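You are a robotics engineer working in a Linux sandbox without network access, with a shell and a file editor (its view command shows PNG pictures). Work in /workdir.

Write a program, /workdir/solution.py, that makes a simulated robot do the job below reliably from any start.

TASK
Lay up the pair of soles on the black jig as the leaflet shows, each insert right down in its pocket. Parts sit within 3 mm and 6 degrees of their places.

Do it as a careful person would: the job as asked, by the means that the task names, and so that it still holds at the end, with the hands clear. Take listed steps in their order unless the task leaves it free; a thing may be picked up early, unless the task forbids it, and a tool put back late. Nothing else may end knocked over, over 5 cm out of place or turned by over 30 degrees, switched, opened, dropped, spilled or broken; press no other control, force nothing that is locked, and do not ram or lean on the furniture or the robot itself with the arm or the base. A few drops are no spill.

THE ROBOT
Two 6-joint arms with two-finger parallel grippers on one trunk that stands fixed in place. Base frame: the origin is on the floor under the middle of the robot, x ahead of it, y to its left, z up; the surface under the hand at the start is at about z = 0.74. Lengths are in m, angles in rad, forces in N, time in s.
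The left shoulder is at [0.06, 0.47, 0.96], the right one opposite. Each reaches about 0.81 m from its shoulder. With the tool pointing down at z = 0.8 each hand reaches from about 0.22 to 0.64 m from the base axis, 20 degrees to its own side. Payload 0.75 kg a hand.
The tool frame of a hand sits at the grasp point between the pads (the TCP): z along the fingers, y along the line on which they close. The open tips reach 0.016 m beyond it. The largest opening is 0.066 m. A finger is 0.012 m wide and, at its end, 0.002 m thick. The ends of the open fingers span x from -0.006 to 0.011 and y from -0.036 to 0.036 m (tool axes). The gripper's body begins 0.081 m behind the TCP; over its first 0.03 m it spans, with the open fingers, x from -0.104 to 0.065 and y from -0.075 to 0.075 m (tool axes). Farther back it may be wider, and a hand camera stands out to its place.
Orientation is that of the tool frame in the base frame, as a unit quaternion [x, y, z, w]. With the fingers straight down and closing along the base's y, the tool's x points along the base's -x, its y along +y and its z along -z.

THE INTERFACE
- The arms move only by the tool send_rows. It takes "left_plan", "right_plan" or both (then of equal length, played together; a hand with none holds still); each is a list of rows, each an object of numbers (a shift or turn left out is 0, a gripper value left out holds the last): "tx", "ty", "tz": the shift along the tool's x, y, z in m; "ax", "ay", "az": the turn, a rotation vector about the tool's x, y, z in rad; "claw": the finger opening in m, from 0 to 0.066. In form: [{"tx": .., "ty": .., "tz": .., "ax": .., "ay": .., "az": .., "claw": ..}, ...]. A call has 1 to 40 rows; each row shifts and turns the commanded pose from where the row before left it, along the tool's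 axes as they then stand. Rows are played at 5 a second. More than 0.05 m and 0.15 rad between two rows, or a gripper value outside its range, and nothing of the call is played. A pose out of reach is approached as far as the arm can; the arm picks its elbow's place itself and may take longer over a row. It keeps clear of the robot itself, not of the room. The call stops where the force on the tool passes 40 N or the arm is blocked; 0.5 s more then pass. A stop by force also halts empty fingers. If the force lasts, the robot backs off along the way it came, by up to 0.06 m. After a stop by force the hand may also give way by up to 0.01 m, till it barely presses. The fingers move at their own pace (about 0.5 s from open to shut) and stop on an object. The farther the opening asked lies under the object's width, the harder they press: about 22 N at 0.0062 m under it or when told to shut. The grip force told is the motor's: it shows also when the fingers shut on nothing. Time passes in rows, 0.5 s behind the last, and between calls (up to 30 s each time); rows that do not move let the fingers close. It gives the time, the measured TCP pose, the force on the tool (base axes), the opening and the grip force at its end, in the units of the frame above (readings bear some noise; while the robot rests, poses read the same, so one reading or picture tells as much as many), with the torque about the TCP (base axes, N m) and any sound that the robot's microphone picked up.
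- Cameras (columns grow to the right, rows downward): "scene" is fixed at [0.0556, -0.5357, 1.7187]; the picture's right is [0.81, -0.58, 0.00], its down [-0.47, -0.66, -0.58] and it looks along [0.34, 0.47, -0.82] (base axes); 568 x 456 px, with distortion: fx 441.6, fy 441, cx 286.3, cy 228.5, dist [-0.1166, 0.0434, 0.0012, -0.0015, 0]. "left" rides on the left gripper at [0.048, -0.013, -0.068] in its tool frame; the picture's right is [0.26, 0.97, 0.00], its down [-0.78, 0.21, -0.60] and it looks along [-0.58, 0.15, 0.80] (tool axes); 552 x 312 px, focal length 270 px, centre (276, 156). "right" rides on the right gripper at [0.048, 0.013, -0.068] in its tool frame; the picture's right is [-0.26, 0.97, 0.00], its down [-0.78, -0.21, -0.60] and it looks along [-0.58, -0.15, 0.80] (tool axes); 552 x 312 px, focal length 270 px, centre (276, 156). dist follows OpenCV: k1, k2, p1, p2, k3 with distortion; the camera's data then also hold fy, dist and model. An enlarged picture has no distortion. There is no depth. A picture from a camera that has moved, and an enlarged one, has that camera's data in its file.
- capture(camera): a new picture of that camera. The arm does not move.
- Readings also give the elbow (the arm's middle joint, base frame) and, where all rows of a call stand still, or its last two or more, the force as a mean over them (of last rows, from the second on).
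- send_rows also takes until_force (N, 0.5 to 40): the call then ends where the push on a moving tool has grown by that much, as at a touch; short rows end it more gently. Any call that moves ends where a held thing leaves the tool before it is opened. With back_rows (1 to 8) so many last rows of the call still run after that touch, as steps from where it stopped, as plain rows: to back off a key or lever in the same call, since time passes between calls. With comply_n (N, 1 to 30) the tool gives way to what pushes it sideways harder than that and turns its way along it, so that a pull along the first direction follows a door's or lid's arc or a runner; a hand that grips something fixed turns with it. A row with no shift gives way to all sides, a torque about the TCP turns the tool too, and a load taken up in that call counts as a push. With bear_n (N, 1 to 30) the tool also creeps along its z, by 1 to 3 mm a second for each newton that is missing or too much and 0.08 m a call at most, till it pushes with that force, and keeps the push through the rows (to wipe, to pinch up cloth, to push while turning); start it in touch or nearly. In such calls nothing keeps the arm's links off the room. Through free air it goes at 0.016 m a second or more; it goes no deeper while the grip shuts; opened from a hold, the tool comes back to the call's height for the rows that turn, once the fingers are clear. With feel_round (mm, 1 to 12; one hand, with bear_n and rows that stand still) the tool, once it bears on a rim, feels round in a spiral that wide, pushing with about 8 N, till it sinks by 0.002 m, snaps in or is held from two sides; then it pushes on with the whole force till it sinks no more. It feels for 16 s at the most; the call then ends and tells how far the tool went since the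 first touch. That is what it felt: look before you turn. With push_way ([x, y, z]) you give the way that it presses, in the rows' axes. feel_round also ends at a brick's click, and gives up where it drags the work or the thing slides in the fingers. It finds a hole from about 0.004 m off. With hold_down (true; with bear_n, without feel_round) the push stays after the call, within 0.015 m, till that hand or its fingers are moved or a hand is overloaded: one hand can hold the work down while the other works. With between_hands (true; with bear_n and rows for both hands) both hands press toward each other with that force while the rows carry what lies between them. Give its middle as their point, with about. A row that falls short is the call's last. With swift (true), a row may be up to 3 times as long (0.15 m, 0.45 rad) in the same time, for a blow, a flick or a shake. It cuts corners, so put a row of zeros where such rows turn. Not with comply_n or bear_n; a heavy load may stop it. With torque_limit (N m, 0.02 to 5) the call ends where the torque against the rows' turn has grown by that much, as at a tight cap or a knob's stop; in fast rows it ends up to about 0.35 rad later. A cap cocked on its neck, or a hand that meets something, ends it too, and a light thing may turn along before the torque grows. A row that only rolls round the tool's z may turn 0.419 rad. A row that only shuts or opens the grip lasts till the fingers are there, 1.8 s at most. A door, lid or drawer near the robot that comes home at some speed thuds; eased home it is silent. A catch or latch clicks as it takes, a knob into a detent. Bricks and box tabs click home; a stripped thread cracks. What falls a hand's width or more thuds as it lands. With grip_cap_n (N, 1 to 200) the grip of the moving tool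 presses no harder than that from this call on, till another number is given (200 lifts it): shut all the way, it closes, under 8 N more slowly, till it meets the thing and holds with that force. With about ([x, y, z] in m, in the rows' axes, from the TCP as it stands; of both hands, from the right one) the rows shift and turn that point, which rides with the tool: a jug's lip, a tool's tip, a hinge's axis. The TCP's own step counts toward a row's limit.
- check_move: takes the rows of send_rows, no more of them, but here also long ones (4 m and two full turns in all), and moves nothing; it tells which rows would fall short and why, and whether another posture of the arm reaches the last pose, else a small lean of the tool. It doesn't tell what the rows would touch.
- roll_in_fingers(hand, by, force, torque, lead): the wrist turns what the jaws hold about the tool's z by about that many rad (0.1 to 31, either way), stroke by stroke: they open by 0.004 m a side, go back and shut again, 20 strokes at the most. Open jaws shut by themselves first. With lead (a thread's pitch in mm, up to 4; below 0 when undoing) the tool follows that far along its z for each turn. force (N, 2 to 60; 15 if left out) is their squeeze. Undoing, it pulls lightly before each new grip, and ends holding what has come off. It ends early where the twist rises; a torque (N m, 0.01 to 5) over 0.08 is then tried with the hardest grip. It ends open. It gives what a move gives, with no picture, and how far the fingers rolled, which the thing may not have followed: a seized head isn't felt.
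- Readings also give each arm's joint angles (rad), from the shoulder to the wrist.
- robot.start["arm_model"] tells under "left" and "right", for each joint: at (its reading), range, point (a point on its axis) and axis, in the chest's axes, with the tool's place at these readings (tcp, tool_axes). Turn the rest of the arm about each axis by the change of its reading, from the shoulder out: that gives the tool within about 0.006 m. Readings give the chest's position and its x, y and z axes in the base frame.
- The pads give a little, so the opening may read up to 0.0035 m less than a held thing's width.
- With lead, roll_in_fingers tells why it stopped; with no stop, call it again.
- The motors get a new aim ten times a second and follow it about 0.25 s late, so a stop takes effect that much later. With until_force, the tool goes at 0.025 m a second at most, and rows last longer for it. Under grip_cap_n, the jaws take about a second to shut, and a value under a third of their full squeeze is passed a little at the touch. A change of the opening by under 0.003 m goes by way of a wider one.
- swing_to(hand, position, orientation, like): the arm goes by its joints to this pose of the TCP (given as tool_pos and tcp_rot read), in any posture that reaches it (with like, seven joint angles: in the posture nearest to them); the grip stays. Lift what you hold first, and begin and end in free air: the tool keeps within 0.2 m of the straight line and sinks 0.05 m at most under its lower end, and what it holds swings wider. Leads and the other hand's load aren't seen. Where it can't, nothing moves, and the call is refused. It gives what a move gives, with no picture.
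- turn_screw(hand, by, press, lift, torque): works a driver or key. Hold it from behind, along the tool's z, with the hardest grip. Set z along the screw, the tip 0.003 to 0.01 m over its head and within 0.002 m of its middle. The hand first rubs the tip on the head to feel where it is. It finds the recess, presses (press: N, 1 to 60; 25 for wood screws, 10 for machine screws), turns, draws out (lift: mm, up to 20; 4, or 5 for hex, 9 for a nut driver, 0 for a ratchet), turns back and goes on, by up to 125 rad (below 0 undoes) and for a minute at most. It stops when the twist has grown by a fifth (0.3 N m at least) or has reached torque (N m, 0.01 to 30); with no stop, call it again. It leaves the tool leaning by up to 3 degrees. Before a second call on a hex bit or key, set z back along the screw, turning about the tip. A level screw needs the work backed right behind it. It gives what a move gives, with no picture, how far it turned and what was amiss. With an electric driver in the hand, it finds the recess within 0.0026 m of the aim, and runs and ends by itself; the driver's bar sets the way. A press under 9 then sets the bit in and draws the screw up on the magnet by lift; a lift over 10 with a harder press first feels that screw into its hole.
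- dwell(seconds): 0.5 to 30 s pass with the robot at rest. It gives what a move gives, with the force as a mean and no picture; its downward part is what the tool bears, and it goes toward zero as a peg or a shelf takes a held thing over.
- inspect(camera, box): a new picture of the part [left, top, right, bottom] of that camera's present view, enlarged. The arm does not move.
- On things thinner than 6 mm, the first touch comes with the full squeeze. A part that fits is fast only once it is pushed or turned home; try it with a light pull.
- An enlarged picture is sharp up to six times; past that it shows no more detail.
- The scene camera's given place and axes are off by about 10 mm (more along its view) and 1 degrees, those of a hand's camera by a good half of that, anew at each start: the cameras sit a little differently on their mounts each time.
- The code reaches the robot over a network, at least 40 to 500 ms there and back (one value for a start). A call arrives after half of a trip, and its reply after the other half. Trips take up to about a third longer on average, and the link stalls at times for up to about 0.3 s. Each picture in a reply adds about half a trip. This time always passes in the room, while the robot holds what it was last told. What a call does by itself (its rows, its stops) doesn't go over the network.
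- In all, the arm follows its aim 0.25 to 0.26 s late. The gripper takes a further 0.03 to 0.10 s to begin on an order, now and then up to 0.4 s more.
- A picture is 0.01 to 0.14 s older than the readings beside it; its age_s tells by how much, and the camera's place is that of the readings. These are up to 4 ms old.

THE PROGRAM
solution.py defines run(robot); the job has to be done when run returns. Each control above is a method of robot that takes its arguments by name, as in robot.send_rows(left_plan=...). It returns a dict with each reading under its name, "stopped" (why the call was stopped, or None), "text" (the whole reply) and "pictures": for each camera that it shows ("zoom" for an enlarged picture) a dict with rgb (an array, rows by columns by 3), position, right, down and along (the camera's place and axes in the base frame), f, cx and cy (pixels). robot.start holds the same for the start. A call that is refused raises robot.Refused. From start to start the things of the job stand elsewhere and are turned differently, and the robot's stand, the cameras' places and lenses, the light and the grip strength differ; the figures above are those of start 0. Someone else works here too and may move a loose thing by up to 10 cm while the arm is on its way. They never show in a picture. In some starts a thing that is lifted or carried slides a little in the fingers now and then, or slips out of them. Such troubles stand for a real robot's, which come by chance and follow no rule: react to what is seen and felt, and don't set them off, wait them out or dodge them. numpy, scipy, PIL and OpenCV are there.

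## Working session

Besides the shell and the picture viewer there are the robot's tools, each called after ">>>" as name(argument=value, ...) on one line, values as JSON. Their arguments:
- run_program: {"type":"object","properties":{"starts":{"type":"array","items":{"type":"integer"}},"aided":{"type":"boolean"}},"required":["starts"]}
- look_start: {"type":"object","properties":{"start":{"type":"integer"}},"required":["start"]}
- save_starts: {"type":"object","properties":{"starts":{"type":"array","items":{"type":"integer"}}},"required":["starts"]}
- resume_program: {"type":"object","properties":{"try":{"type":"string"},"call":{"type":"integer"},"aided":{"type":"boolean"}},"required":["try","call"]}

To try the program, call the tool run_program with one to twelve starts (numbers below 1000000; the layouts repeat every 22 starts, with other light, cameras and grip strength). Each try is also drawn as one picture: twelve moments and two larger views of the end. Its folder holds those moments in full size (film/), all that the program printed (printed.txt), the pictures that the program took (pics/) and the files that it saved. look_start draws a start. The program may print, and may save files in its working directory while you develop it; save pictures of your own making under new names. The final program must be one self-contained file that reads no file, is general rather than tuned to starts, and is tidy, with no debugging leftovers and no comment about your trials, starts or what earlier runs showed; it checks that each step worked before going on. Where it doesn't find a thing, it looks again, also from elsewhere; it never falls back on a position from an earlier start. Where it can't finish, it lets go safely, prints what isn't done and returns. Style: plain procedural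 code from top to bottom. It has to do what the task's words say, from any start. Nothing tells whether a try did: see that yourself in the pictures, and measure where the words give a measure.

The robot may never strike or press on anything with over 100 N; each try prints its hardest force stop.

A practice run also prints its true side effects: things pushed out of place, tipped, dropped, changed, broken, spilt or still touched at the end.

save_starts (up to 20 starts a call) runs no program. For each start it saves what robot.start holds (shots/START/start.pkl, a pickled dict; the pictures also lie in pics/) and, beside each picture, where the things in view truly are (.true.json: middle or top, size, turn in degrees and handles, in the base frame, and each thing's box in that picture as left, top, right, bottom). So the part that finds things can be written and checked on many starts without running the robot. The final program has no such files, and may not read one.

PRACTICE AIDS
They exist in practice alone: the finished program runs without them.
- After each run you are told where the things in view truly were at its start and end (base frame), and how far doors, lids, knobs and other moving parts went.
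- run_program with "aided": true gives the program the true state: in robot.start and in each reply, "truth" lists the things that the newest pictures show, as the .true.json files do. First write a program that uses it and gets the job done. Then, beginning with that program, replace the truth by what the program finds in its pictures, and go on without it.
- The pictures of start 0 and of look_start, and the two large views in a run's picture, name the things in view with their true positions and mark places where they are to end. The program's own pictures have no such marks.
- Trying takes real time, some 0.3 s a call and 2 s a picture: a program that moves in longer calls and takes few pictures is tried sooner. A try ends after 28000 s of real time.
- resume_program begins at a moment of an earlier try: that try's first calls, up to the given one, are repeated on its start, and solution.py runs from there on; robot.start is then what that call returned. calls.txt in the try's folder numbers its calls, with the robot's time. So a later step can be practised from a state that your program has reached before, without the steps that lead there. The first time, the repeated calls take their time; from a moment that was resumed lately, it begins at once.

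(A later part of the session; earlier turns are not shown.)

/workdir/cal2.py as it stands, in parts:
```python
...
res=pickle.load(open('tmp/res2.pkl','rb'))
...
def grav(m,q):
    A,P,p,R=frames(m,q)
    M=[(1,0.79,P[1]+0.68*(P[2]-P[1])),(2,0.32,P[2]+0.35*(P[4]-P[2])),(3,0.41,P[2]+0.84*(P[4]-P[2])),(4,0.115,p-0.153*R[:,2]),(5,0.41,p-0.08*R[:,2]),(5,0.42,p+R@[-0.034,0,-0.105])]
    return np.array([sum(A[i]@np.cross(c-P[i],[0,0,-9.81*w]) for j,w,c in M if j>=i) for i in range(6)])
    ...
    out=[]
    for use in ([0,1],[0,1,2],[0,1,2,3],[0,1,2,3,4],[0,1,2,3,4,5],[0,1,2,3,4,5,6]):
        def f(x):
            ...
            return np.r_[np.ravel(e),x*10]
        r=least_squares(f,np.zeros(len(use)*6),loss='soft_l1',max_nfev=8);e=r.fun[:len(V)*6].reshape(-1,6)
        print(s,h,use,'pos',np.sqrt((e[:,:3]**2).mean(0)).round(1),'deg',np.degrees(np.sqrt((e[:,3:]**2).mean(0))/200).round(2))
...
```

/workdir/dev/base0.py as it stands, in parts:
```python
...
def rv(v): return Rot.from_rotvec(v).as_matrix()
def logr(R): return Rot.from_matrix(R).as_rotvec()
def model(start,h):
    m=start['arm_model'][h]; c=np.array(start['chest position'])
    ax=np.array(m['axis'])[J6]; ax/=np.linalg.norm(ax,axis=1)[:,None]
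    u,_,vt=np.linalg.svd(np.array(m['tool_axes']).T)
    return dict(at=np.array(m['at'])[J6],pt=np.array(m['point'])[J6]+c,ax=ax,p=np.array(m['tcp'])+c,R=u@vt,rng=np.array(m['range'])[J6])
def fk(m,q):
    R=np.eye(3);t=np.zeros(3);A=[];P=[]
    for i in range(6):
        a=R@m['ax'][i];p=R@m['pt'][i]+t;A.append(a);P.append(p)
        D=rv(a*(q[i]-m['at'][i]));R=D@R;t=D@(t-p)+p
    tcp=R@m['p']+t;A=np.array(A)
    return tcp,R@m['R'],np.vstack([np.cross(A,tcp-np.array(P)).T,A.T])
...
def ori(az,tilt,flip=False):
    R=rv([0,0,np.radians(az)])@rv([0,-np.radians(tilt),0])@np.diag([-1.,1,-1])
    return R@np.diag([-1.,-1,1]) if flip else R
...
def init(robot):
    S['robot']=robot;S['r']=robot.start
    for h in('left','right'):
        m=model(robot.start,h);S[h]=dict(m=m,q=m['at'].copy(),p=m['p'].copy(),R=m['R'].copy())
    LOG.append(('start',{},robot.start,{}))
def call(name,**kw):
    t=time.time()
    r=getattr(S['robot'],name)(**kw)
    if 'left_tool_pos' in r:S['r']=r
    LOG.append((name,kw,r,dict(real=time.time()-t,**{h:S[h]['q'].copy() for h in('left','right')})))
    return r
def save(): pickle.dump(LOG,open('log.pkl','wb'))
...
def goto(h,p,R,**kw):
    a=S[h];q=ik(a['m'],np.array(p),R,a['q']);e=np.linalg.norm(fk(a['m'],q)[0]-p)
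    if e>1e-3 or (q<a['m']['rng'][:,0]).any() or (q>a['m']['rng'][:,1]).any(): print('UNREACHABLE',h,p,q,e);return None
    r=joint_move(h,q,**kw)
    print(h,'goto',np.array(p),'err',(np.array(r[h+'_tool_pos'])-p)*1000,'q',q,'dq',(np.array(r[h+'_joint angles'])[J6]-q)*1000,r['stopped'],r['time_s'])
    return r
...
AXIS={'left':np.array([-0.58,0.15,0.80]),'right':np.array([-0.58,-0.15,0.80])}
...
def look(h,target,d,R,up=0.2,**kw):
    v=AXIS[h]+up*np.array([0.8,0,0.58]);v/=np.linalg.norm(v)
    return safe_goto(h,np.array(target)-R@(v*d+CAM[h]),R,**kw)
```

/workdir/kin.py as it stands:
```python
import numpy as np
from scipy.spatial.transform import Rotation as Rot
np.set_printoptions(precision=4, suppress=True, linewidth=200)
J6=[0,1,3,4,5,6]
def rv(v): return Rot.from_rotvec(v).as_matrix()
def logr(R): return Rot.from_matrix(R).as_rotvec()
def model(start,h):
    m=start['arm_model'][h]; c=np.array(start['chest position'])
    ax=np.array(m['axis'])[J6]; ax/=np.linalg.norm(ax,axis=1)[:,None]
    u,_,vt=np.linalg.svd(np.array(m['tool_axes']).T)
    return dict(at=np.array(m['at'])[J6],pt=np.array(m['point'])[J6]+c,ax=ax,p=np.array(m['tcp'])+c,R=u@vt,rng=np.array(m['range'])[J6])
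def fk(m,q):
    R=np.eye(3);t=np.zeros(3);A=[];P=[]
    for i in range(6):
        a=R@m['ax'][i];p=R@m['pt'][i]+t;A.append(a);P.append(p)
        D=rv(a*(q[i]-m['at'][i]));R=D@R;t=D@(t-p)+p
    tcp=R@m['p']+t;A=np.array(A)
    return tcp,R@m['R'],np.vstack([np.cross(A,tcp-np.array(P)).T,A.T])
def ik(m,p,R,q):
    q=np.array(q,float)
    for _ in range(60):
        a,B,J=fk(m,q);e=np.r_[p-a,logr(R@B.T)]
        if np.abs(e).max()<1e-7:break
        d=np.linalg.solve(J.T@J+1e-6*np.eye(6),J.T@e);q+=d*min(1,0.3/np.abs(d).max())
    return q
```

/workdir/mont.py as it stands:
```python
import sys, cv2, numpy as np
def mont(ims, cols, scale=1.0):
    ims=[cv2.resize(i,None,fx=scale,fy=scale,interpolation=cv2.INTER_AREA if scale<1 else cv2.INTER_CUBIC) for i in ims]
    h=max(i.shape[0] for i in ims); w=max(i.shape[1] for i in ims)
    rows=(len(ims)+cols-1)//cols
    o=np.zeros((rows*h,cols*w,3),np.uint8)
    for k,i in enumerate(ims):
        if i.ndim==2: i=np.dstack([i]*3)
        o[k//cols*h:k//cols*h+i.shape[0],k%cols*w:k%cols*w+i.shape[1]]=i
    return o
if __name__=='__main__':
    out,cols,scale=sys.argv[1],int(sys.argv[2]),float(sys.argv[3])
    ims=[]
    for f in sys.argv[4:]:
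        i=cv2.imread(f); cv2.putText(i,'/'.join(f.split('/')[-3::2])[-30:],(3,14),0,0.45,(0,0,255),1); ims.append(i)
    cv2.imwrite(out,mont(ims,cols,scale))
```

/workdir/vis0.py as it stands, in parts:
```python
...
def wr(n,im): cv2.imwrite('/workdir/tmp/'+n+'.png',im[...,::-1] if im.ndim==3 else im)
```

```bash
cd /workdir; sed -i "s/loss='soft_l1',max_nfev=8/method='lm',max_nfev=200/; s/for use in (\[0,1\],\[0,1,2\],\[0,1,2,3\],\[0,1,2,3,4\],\[0,1,2,3,4,5\],\[0,1,2,3,4,5,6\])/for use in ([0,1,2],[0,1,2,3],[0,1,2,3,4],[0,1,2,3,4,5,6])/" cal2.py; python3 cal2.py
```

```text
0 left [0, 1, 2] pos [0.8 1.4 0.7] deg [0.28 0.23 0.26]
0 left [0, 1, 2, 3] pos [0.8 1.4 0.7] deg [0.27 0.24 0.26]
0 left [0, 1, 2, 3, 4] pos [0.8 1.4 0.7] deg [0.27 0.22 0.23]
0 left [0, 1, 2, 3, 4, 5, 6] pos [0.2 0.3 0.3] deg [0.09 0.07 0.06]
[[ 26.9 -14.2  20.2 -32.4 -48.9  38.1]
 [  8.   -3.5  -7.7   5.3  19.4 -33. ]
 [  0.    1.   -1.6  27.7 -30.2  26.3]
 [  0.  -14.2  20.2  -2.1  -1.9  -3.9]
 [  0.7   0.2  -1.3  -0.7  -2.2  -0.2]]
0 right [0, 1, 2] pos [0.3 0.4 0.4] deg [0.12 0.08 0.07]
0 right [0, 1, 2, 3] pos [0.4 0.4 0.4] deg [0.11 0.08 0.06]
0 right [0, 1, 2, 3, 4] pos [0.3 0.4 0.3] deg [0.11 0.08 0.06]
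0 right [0, 1, 2, 3, 4, 5, 6] pos [0.2 0.2 0.3] deg [0.07 0.06 0.04]
[[-18.5  -1.6   4.6  38.8  24.  -12.5]
 [ -6.4   0.8   0.1  -9.1   6.7 -10.8]
 [  0.    0.4  -3.5  -2.9   7.4  11.9]
 [  0.   -1.6   4.6   0.7   1.2   0.4]
 [ -0.1  -0.3  -0.5  -0.7  -0.4  -0.5]]
4 left [0, 1, 2] pos [0.7 1.4 0.5] deg [0.27 0.23 0.22]
4 left [0, 1, 2, 3] pos [0.7 1.4 0.5] deg [0.26 0.23 0.22]
4 left [0, 1, 2, 3, 4] pos [0.7 1.3 0.5] deg [0.25 0.22 0.21]
4 left [0, 1, 2, 3, 4, 5, 6] pos [0.1 0.1 0.1] deg [0.03 0.03 0.03]
[[ 48.7  -9.3  19.5 -87.4 -60.1 -56.8]
 [ -3.3   5.1   5.1  -3.1 -31.8  46.9]
 [  0.    0.8  -3.5  26.8 -30.9   8.7]
 [  0.   -9.3  19.5  -1.5  -0.1  -2.9]
 [  0.5   0.4  -0.5   1.1  -1.5   0.6]]
4 right [0, 1, 2] pos [0.4 0.7 0.2] deg [0.13 0.07 0.08]
4 right [0, 1, 2, 3] pos [0.4 0.6 0.2] deg [0.13 0.07 0.08]
4 right [0, 1, 2, 3, 4] pos [0.4 0.6 0.2] deg [0.12 0.07 0.09]
4 right [0, 1, 2, 3, 4, 5, 6] pos [0.1 0.1 0.1] deg [0.03 0.02 0.02]
[[-10.4   3.8   1.9  12.4  38.7 -10.1]
 [  2.5   6.4   4.3  -4.8   5.4  -8.9]
 [  0.    0.2  -4.4  -2.7  10.9  -0.1]
 [  0.    3.8   1.9  -0.5  -1.2   1. ]
 [ -0.2   0.1   0.7  -0.    0.9  -0.2]]
6 left [0, 1, 2] pos [0.3 0.4 0.2] deg [0.1  0.08 0.06]
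6 left [0, 1, 2, 3] pos [0.3 0.4 0.2] deg [0.1  0.08 0.06]
6 left [0, 1, 2, 3, 4] pos [0.3 0.4 0.2] deg [0.09 0.08 0.05]
6 left [0, 1, 2, 3, 4, 5, 6] pos [0.2 0.1 0.1] deg [0.02 0.02 0.02]
[[-10.5   1.6   4.5   9.8  22.8  -3.7]
 [  2.9   0.8  -7.8  10.4   0.8   5.1]
 [  0.    0.2  -4.1  -7.4  12.1   1.8]
 [  0.    1.6   4.5   0.6   0.6   0.9]
 [  0.   -0.    0.5  -0.3   0.9   0.1]]
6 right [0, 1, 2] pos [1.  1.6 0.7] deg [0.2  0.13 0.11]
6 right [0, 1, 2, 3] pos [1.  1.6 0.7] deg [0.21 0.14 0.13]
6 right [0, 1, 2, 3, 4] pos [0.9 1.5 0.7] deg [0.21 0.12 0.15]
6 right [0, 1, 2, 3, 4, 5, 6] pos [0.1 0.1 0.1] deg [0.02 0.02 0.02]
[[ -3.4 -22.6  22.5  32.8 -44.6   4.9]
 [ -0.7   4.4   3.2   2.2 -15.4  -5.6]
 [  0.    1.6  -0.8   8.7  -6.9   9.2]
 [  0.  -22.6  22.5   0.8   2.8  -0.9]
 [  1.3  -0.   -0.7   0.    0.5   0.3]]
7 left [0, 1, 2] pos [0.3 0.3 0.3] deg [0.08 0.08 0.07]
7 left [0, 1, 2, 3] pos [0.3 0.3 0.3] deg [0.07 0.08 0.07]
7 left [0, 1, 2, 3, 4] pos [0.3 0.3 0.3] deg [0.07 0.07 0.07]
7 left [0, 1, 2, 3, 4, 5, 6] pos [0.2 0.1 0.2] deg [0.03 0.04 0.02]
[[ 16.9  -4.2  13.6 -44.8   2.9  27.4]
 [  6.1  -5.7  -6.8   3.4  11.4 -25.4]
 [  0.    0.6  -5.1  10.4  -7.9   9.9]
 [  0.   -4.2  13.6  -1.   -0.3  -1.2]
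 [  0.4   0.1  -0.1   0.6  -0.4   0.2]]
7 right [0, 1, 2] pos [0.4 0.5 0.2] deg [0.05 0.04 0.03]
7 right [0, 1, 2, 3] pos [0.4 0.5 0.2] deg [0.06 0.04 0.03]
7 right [0, 1, 2, 3, 4] pos [0.4 0.4 0.2] deg [0.05 0.04 0.04]
7 right [0, 1, 2, 3, 4, 5, 6] pos [0.2 0.2 0.1] deg [0.04 0.03 0.02]
[[  9.    3.5   4.7 -34.6  14.5   5.1]
 [  5.1   3.2  -1.    8.   -3.9   3.3]
 [  0.   -0.   -4.    0.1   4.4  -9.5]
 [  0.    3.5   4.7   0.1  -1.3   0.7]
 [  0.    0.    0.5   0.    0.3  -0.3]]
```

```bash
cd /workdir; cat > cal3.py <<'EOF'
from cal2 import *
for s in (0,4,6,7):
  st=pickle.load(open(f'shots/{s}/start.pkl','rb'))
  for h in('left','right'):
    m=model(st,h);V=[v for k,v in res.items() if k[0]==s and v['h']==h]
    for k,v in enumerate(V): v['g']=grav(m,v['q'])
    for use in ([0,1,2,5],[0,1,2,6],[0,1,5,6],[0,1,2,5,6],[0,1,3,4,5],[0,1,2,3,4,5]):
        def f(x):
            X=np.zeros((7,6));X[use]=x.reshape(-1,6);e=[]
            for v in V:
                p,R,_=fk(m,v['q']+X[0]+X[2]*v['g']+X[3]*np.sin(v['q'])+X[4]*np.cos(v['q'])+X[6]*(v['q']-V[0]['q']))
                Rc=R@v['mR']@rv(X[1,3:]);pc=p+R@(v['mt']+X[1,:3])
                B=rv(X[5,3:]*[0,0,1]);Rc=B@Rc;pc=B@(pc-[.5,0,.75])+[.5,0,.75]+X[5,:3]
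                e.append(np.r_[(pc-v['c']['t'])*1000,logr(Rc@v['c']['R'].T)*200])
            return np.r_[np.ravel(e),x*5]
        r=least_squares(f,np.zeros(len(use)*6),method='lm',max_nfev=200);e=r.fun[:len(V)*6].reshape(-1,6)
        print(use,np.sqrt((e**2).mean()).round(2),end=' | ')
        if use==[0,1,2,5,6]: keep=r.x.reshape(-1,6)*1000
    print(s,h);print(keep.round(1))
EOF
python3 cal3.py
```

```text
[0, 1, 2, 5] 0.39 | [0, 1, 2, 6] 0.82 | [0, 1, 5, 6] 0.36 | [0, 1, 2, 5, 6] 0.35 | [0, 1, 3, 4, 5] 0.35 | [0, 1, 2, 3, 4, 5] 0.34 | 0 left
[[  6.6 -13.8  22.8 -16.8 -49.4  24.2]
 [  8.   -2.7  -7.4   3.8  15.1 -18.8]
 [  0.    2.1  -7.5  -3.7   2.6  13.8]
 [-13.3  -1.2   0.9   0.    0.    0.1]
 [  5.7  -4.8  -0.6  -8.7  -2.    1.1]]
[0, 1, 2, 5] 0.26 | [0, 1, 2, 6] 0.33 | [0, 1, 5, 6] 0.25 | [0, 1, 2, 5, 6] 0.24 | [0, 1, 3, 4, 5] 0.24 | [0, 1, 2, 3, 4, 5] 0.23 | 0 right
[[ -7.6 -24.9  19.9  36.9  25.4  -8.8]
 [ -6.7   1.1   0.6  -8.9   5.3  -7.2]
 [  0.    2.   -4.5   6.2   6.5   5.8]
 [  5.3  -3.2  -0.6   0.    0.   -3.7]
 [  5.2  -6.3  -1.1  -0.2  -1.9   0. ]]
[0, 1, 2, 5] 0.16 | [0, 1, 2, 6] 0.77 | [0, 1, 5, 6] 0.16 | [0, 1, 2, 5, 6] 0.15 | [0, 1, 3, 4, 5] 0.15 | [0, 1, 2, 3, 4, 5] 0.14 | 4 left
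[[ 16.3  -2.9   9.7 -71.1 -62.9 -73.8]
 [ -3.3   6.    5.   -4.3 -37.2  64. ]
 [  0.    1.   -4.2   3.5   0.2  -7.1]
 [-17.7  -6.2  -0.4   0.    0.   -5.2]
 [  1.4   2.6   4.1  -2.2   1.5   0.6]]
[0, 1, 2, 5] 0.15 | [0, 1, 2, 6] 0.33 | [0, 1, 5, 6] 0.12 | [0, 1, 2, 5, 6] 0.12 | [0, 1, 3, 4, 5] 0.12 | [0, 1, 2, 3, 4, 5] 0.11 | 4 right
[[-2.  -1.8 -1.4  9.7 38.5 -4.8]
 [ 2.   6.9  5.8 -5.   3.7 -3.6]
 [ 0.   0.4 -0.8 -0.   3.5  7.3]
 [ 4.4 -1.2  0.7  0.   0.   0.6]
 [ 4.9  3.9  5.2 -0.9  3.8  0.3]]
[0, 1, 2, 5] 0.16 | [0, 1, 2, 6] 0.27 | [0, 1, 5, 6] 0.12 | [0, 1, 2, 5, 6] 0.12 | [0, 1, 3, 4, 5] 0.12 | [0, 1, 2, 3, 4, 5] 0.12 | 6 left
[[-1.2 -5.3  2.3  6.4 27.6  1.7]
 [ 2.7  0.5 -6.9 10.7  2.3 -0.5]
 [ 0.   0.4 -0.6 -1.5  0.9  1.8]
 [ 4.3  1.3 -0.1  0.   0.  -1.4]
 [ 4.6  4.1  5.6 -0.7  3.   0.2]]
[0, 1, 2, 5] 0.19 | [0, 1, 2, 6] 0.66 | [0, 1, 5, 6] 0.15 | [0, 1, 2, 5, 6] 0.15 | [0, 1, 3, 4, 5] 0.15 | [0, 1, 2, 3, 4, 5] 0.14 | 6 right
[[ -5.5   6.9 -10.   37.9 -31.7  -0.1]
 [ -0.7   3.7   2.4   0.9 -13.8 -10.6]
 [  0.   -0.5   1.1   1.8   3.1  11.9]
 [ -5.6  -5.8   2.    0.    0.   -5.6]
 [  5.1   8.    6.    1.6   4.4   0.2]]
[0, 1, 2, 5] 0.2 | [0, 1, 2, 6] 0.25 | [0, 1, 5, 6] 0.19 | [0, 1, 2, 5, 6] 0.18 | [0, 1, 3, 4, 5] 0.18 | [0, 1, 2, 3, 4, 5] 0.17 | 7 left
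[[  8.7 -17.2  17.1 -40.9   5.7  24.4]
 [  6.1  -5.5  -6.8   2.7  10.6 -22.4]
 [  0.    1.7  -4.8  -1.1  -1.7   6.7]
 [ -4.9  -2.7  -1.2   0.    0.   -5.2]
 [  5.1  -0.3   4.2  -2.2   1.    0.5]]
[0, 1, 2, 5] 0.18 | [0, 1, 2, 6] 0.22 | [0, 1, 5, 6] 0.17 | [0, 1, 2, 5, 6] 0.16 | [0, 1, 3, 4, 5] 0.16 | [0, 1, 2, 3, 4, 5] 0.16 | 7 right
[[  6.1  -5.9   7.9 -35.2  14.6   6.4]
 [  4.9   3.2  -0.    8.1  -4.5   4.6]
 [  0.    0.5  -1.7   1.2  -1.9  -4.5]
 [ -0.4   3.   -0.6   0.    0.    4.6]
 [  4.    2.9   4.2  -1.4   0.7   0.3]]
```

```bash
cd /workdir
cat dev/base0.py - > solution.py <<'EOF'
def shot(h,tag,box=None):
    call('dwell',seconds=0.8)
    call('capture',camera=h);LOG[-1][3]['tag']=tag
    if box: call('inspect',camera=h,box=box);LOG[-1][3]['tag']=tag+'_zoom'
def run(robot):
    init(robot)
    rng=np.random.default_rng(1)
    goto('right',[0.30,-0.55,1.0],ori(0,0))
    goto('left',[0.30,0.45,1.0],ori(0,0))
    call('capture',camera='scene')
    T={t['name']:np.array(t['centre']) for t in robot.start['truth']}
    G={'left':[('outsole',[0.412,0.363,0.75],22,(0.12,0.25)),('cushion',[0.381,0.261,0.746],6,(0.13,0.16))],'right':[('midsole',[0.463,-0.399,0.755],22,(0.12,0.25)),('pad',[0.36,-0.26,0.745],6,(0.13,0.16)),('shank',[0.332,-0.101,0.754],5,(0.13,0.16)),('pin',[0.37,-0.11,0.757],5,(0.12,0.15))]}
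    for h,sg in(('left',1),('right',-1)):
        n=0
        for k in range(400):
            flip=n>=5
            R=ori(rng.uniform(-50,20)*sg,rng.uniform(10,45) if flip else rng.uniform(-10,20),flip)@rv([rng.uniform(-.2,.2),0,rng.uniform(-.6,.6)])
            tg=[0.48+rng.uniform(-.05,.05),-0.05+rng.uniform(-.04,.04),0.752]
            if look(h,tg,rng.uniform(0.18,0.32),R) is None: continue
            shot(h,'jig');n+=1
            if n==10:break
        for name,c,N,d in G[h]:
            n=0
            for k in range(3000):
                az=(n/N+rng.uniform(-.15,.15))*320-160
                R=ori(rng.uniform(-180,180),rng.uniform(0,40));R=R@rv([0,0,np.radians(az)+np.arctan2(R[1,0],R[0,0])-np.pi]) 
                if (R@AXIS[h])[2]>-0.3 or (R@[-0.104,0,-0.09])[2]<0.0: continue
                tg=np.array(c)+([rng.uniform(-.06,.06),0,0] if 'sole' in name else 0)
                if look(h,tg,rng.uniform(*d),R,up=0.25) is None: continue
                shot(h,name,None if 'sole' in name else [184,30,368,140]);n+=1
                if n==N:break
        goto(h,[0.35,0.45*sg,0.98],ori(0,0))
    goto('left',[0.42,0.12,0.90],ori(0,0));goto('right',[0.42,-0.16,0.93],ori(90,45))
    for claw in(0.066,0.045,0.02,0.0):
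        call('send_rows',left_plan=[{'claw':claw}]*3,right_plan=[{'claw':0.066}]*3);shot('right','gripper');shot('left','fingers')
    goto('left',[0.42,0.12,0.90],ori(80,0));shot('right','gripper')
    save()
EOF
```

```text
(no output)
```

>>> run_program(starts=[10], aided=true)

```text
start 10: the program ran to its end; ended at 544 s after 401 calls; force stops 0; side effects: none; picture: runs/007_start10/film.png
truly, at the start (base frame, m): left-foot outsole middle [0.484, 0.15, 0.749], turned -4.0 degrees; left-foot midsole middle [0.519, -0.235, 0.752], turned 0.0 degrees; heel cushion middle [0.296, 0.12, 0.746], turned 107.0 degrees; arch shank middle [0.454, 0.042, 0.755], turned -60.0 degrees; forefoot pad middle [0.36, -0.26, 0.744], turned 125.0 degrees; right-foot outsole middle [0.412, 0.363, 0.749], turned 175.0 degrees; right-foot midsole middle [0.463, -0.399, 0.752], turned 18.0 degrees; heel cushion middle [0.381, 0.261, 0.746], turned 122.0 degrees; arch shank middle [0.332, -0.101, 0.754], turned -42.0 degrees; forefoot pad middle [0.299, -0.176, 0.744], turned 156.0 degrees; shank rest middle [0.298, 0.01, 0.745], turned -90.0 degrees; shank rest middle [0.301, -0.069, 0.745], turned -101.0 degrees
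truly, at the end (base frame, m): left-foot outsole middle [0.484, 0.15, 0.749], turned -4.0 degrees; left-foot midsole middle [0.519, -0.235, 0.752], turned 0.0 degrees; heel cushion middle [0.296, 0.12, 0.746], turned 107.0 degrees; arch shank middle [0.454, 0.042, 0.755], turned -60.0 degrees; forefoot pad middle [0.36, -0.26, 0.744], turned 125.0 degrees; right-foot outsole middle [0.412, 0.363, 0.749], turned 175.0 degrees; right-foot midsole middle [0.463, -0.399, 0.752], turned 18.0 degrees; heel cushion middle [0.381, 0.261, 0.746], turned 122.0 degrees; arch shank middle [0.332, -0.101, 0.754], turned -42.0 degrees; forefoot pad middle [0.299, -0.176, 0.744], turned 156.0 degrees; shank rest middle [0.298, 0.01, 0.745], turned -90.0 degrees; shank rest middle [0.301, -0.069, 0.745], turned -101.0 degrees; leaflet middle [0.801, 0.059, 0.873], turned -93.0 degrees
right goto [ 0.3  -0.55  1.  ] err [ 0.   0.9 -0.4] q [-0.3219 -0.3276  2.1122 -0.0002  1.3578 -0.3226] dq [-3.0752  4.602  -4.164   9.1501  7.2024 -7.3781] None 2.3
left goto [0.3  0.45 1.  ] err [ 2.  -1.4 -2.5] q [ 0.0832 -0.3689  2.1467 -0.      1.3646  0.0823] dq [-6.2272 12.8839 -3.6774 14.0053 -3.5862 -7.2713] None 5.1
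left goto [0.35 0.45 0.98] err [ 3.  -3.9 -3.2] q [ 0.0689 -0.1846  2.0468 -0.      1.2801  0.068 ] dq [-0.9462 13.5967 -2.835  19.0186 -9.1418 -9.9915] None 209.2
right goto [ 0.35 -0.45  0.98] err [ 3.2  1.7 -1.8] q [ 0.0687 -0.1849  2.0474  0.0002  1.2799  0.0679] dq [ 3.3203  9.9146 -5.3723  1.8232 -7.9335  9.0903] None 510.1
left goto [0.42 0.12 0.9 ] err [-3.4  0.8  3.6] q [0.7713 0.5745 1.2658 0.0005 1.3019 0.7702] dq [ -0.3015 -17.4626  19.2119   6.5062  -2.9294  -9.2109] None 512.7
right goto [ 0.42 -0.16  0.93] err [-2.5 -2.6 -0.1] q [ 0.4383  0.2917  1.8381  0.9674  0.8899 -1.7267] dq [ -2.2792  -5.7095   4.8819 -14.4024   9.1399  10.6772] None 516.5
left goto [0.42 0.12 0.9 ] err [-0.3 -0.5  3. ] q [0.7713 0.5741 1.2664 0.0006 1.3007 2.1664] dq [-1.2829 -5.0908 -2.4336  6.3658  3.3298 -5.4179] None 541.6
```

```bash
cd /workdir; python3 - <<'EOF'
from vis0 import *
from mont import mont
L=pickle.load(open('runs/007_start10/log.pkl','rb'))
def ims(*tags):
    o=[]
    for i,l in enumerate(L):
        if l[3].get('tag') in tags:
            im=list(l[2]['pictures'].values())[0]['rgb'].copy();cv2.putText(im,str(i),(3,25),0,0.9,(255,0,0),2);o.append(im)
    return o
wr('a',mont(ims('outsole'),4,0.75));wr('b',mont(ims('midsole'),4,0.75));wr('c',mont(ims('cushion_zoom','pad_zoom','shank_zoom','pin_zoom'),5,0.6));wr('d',mont(ims('gripper','fingers'),3,1))
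EOF
```

```text
(no output)
```

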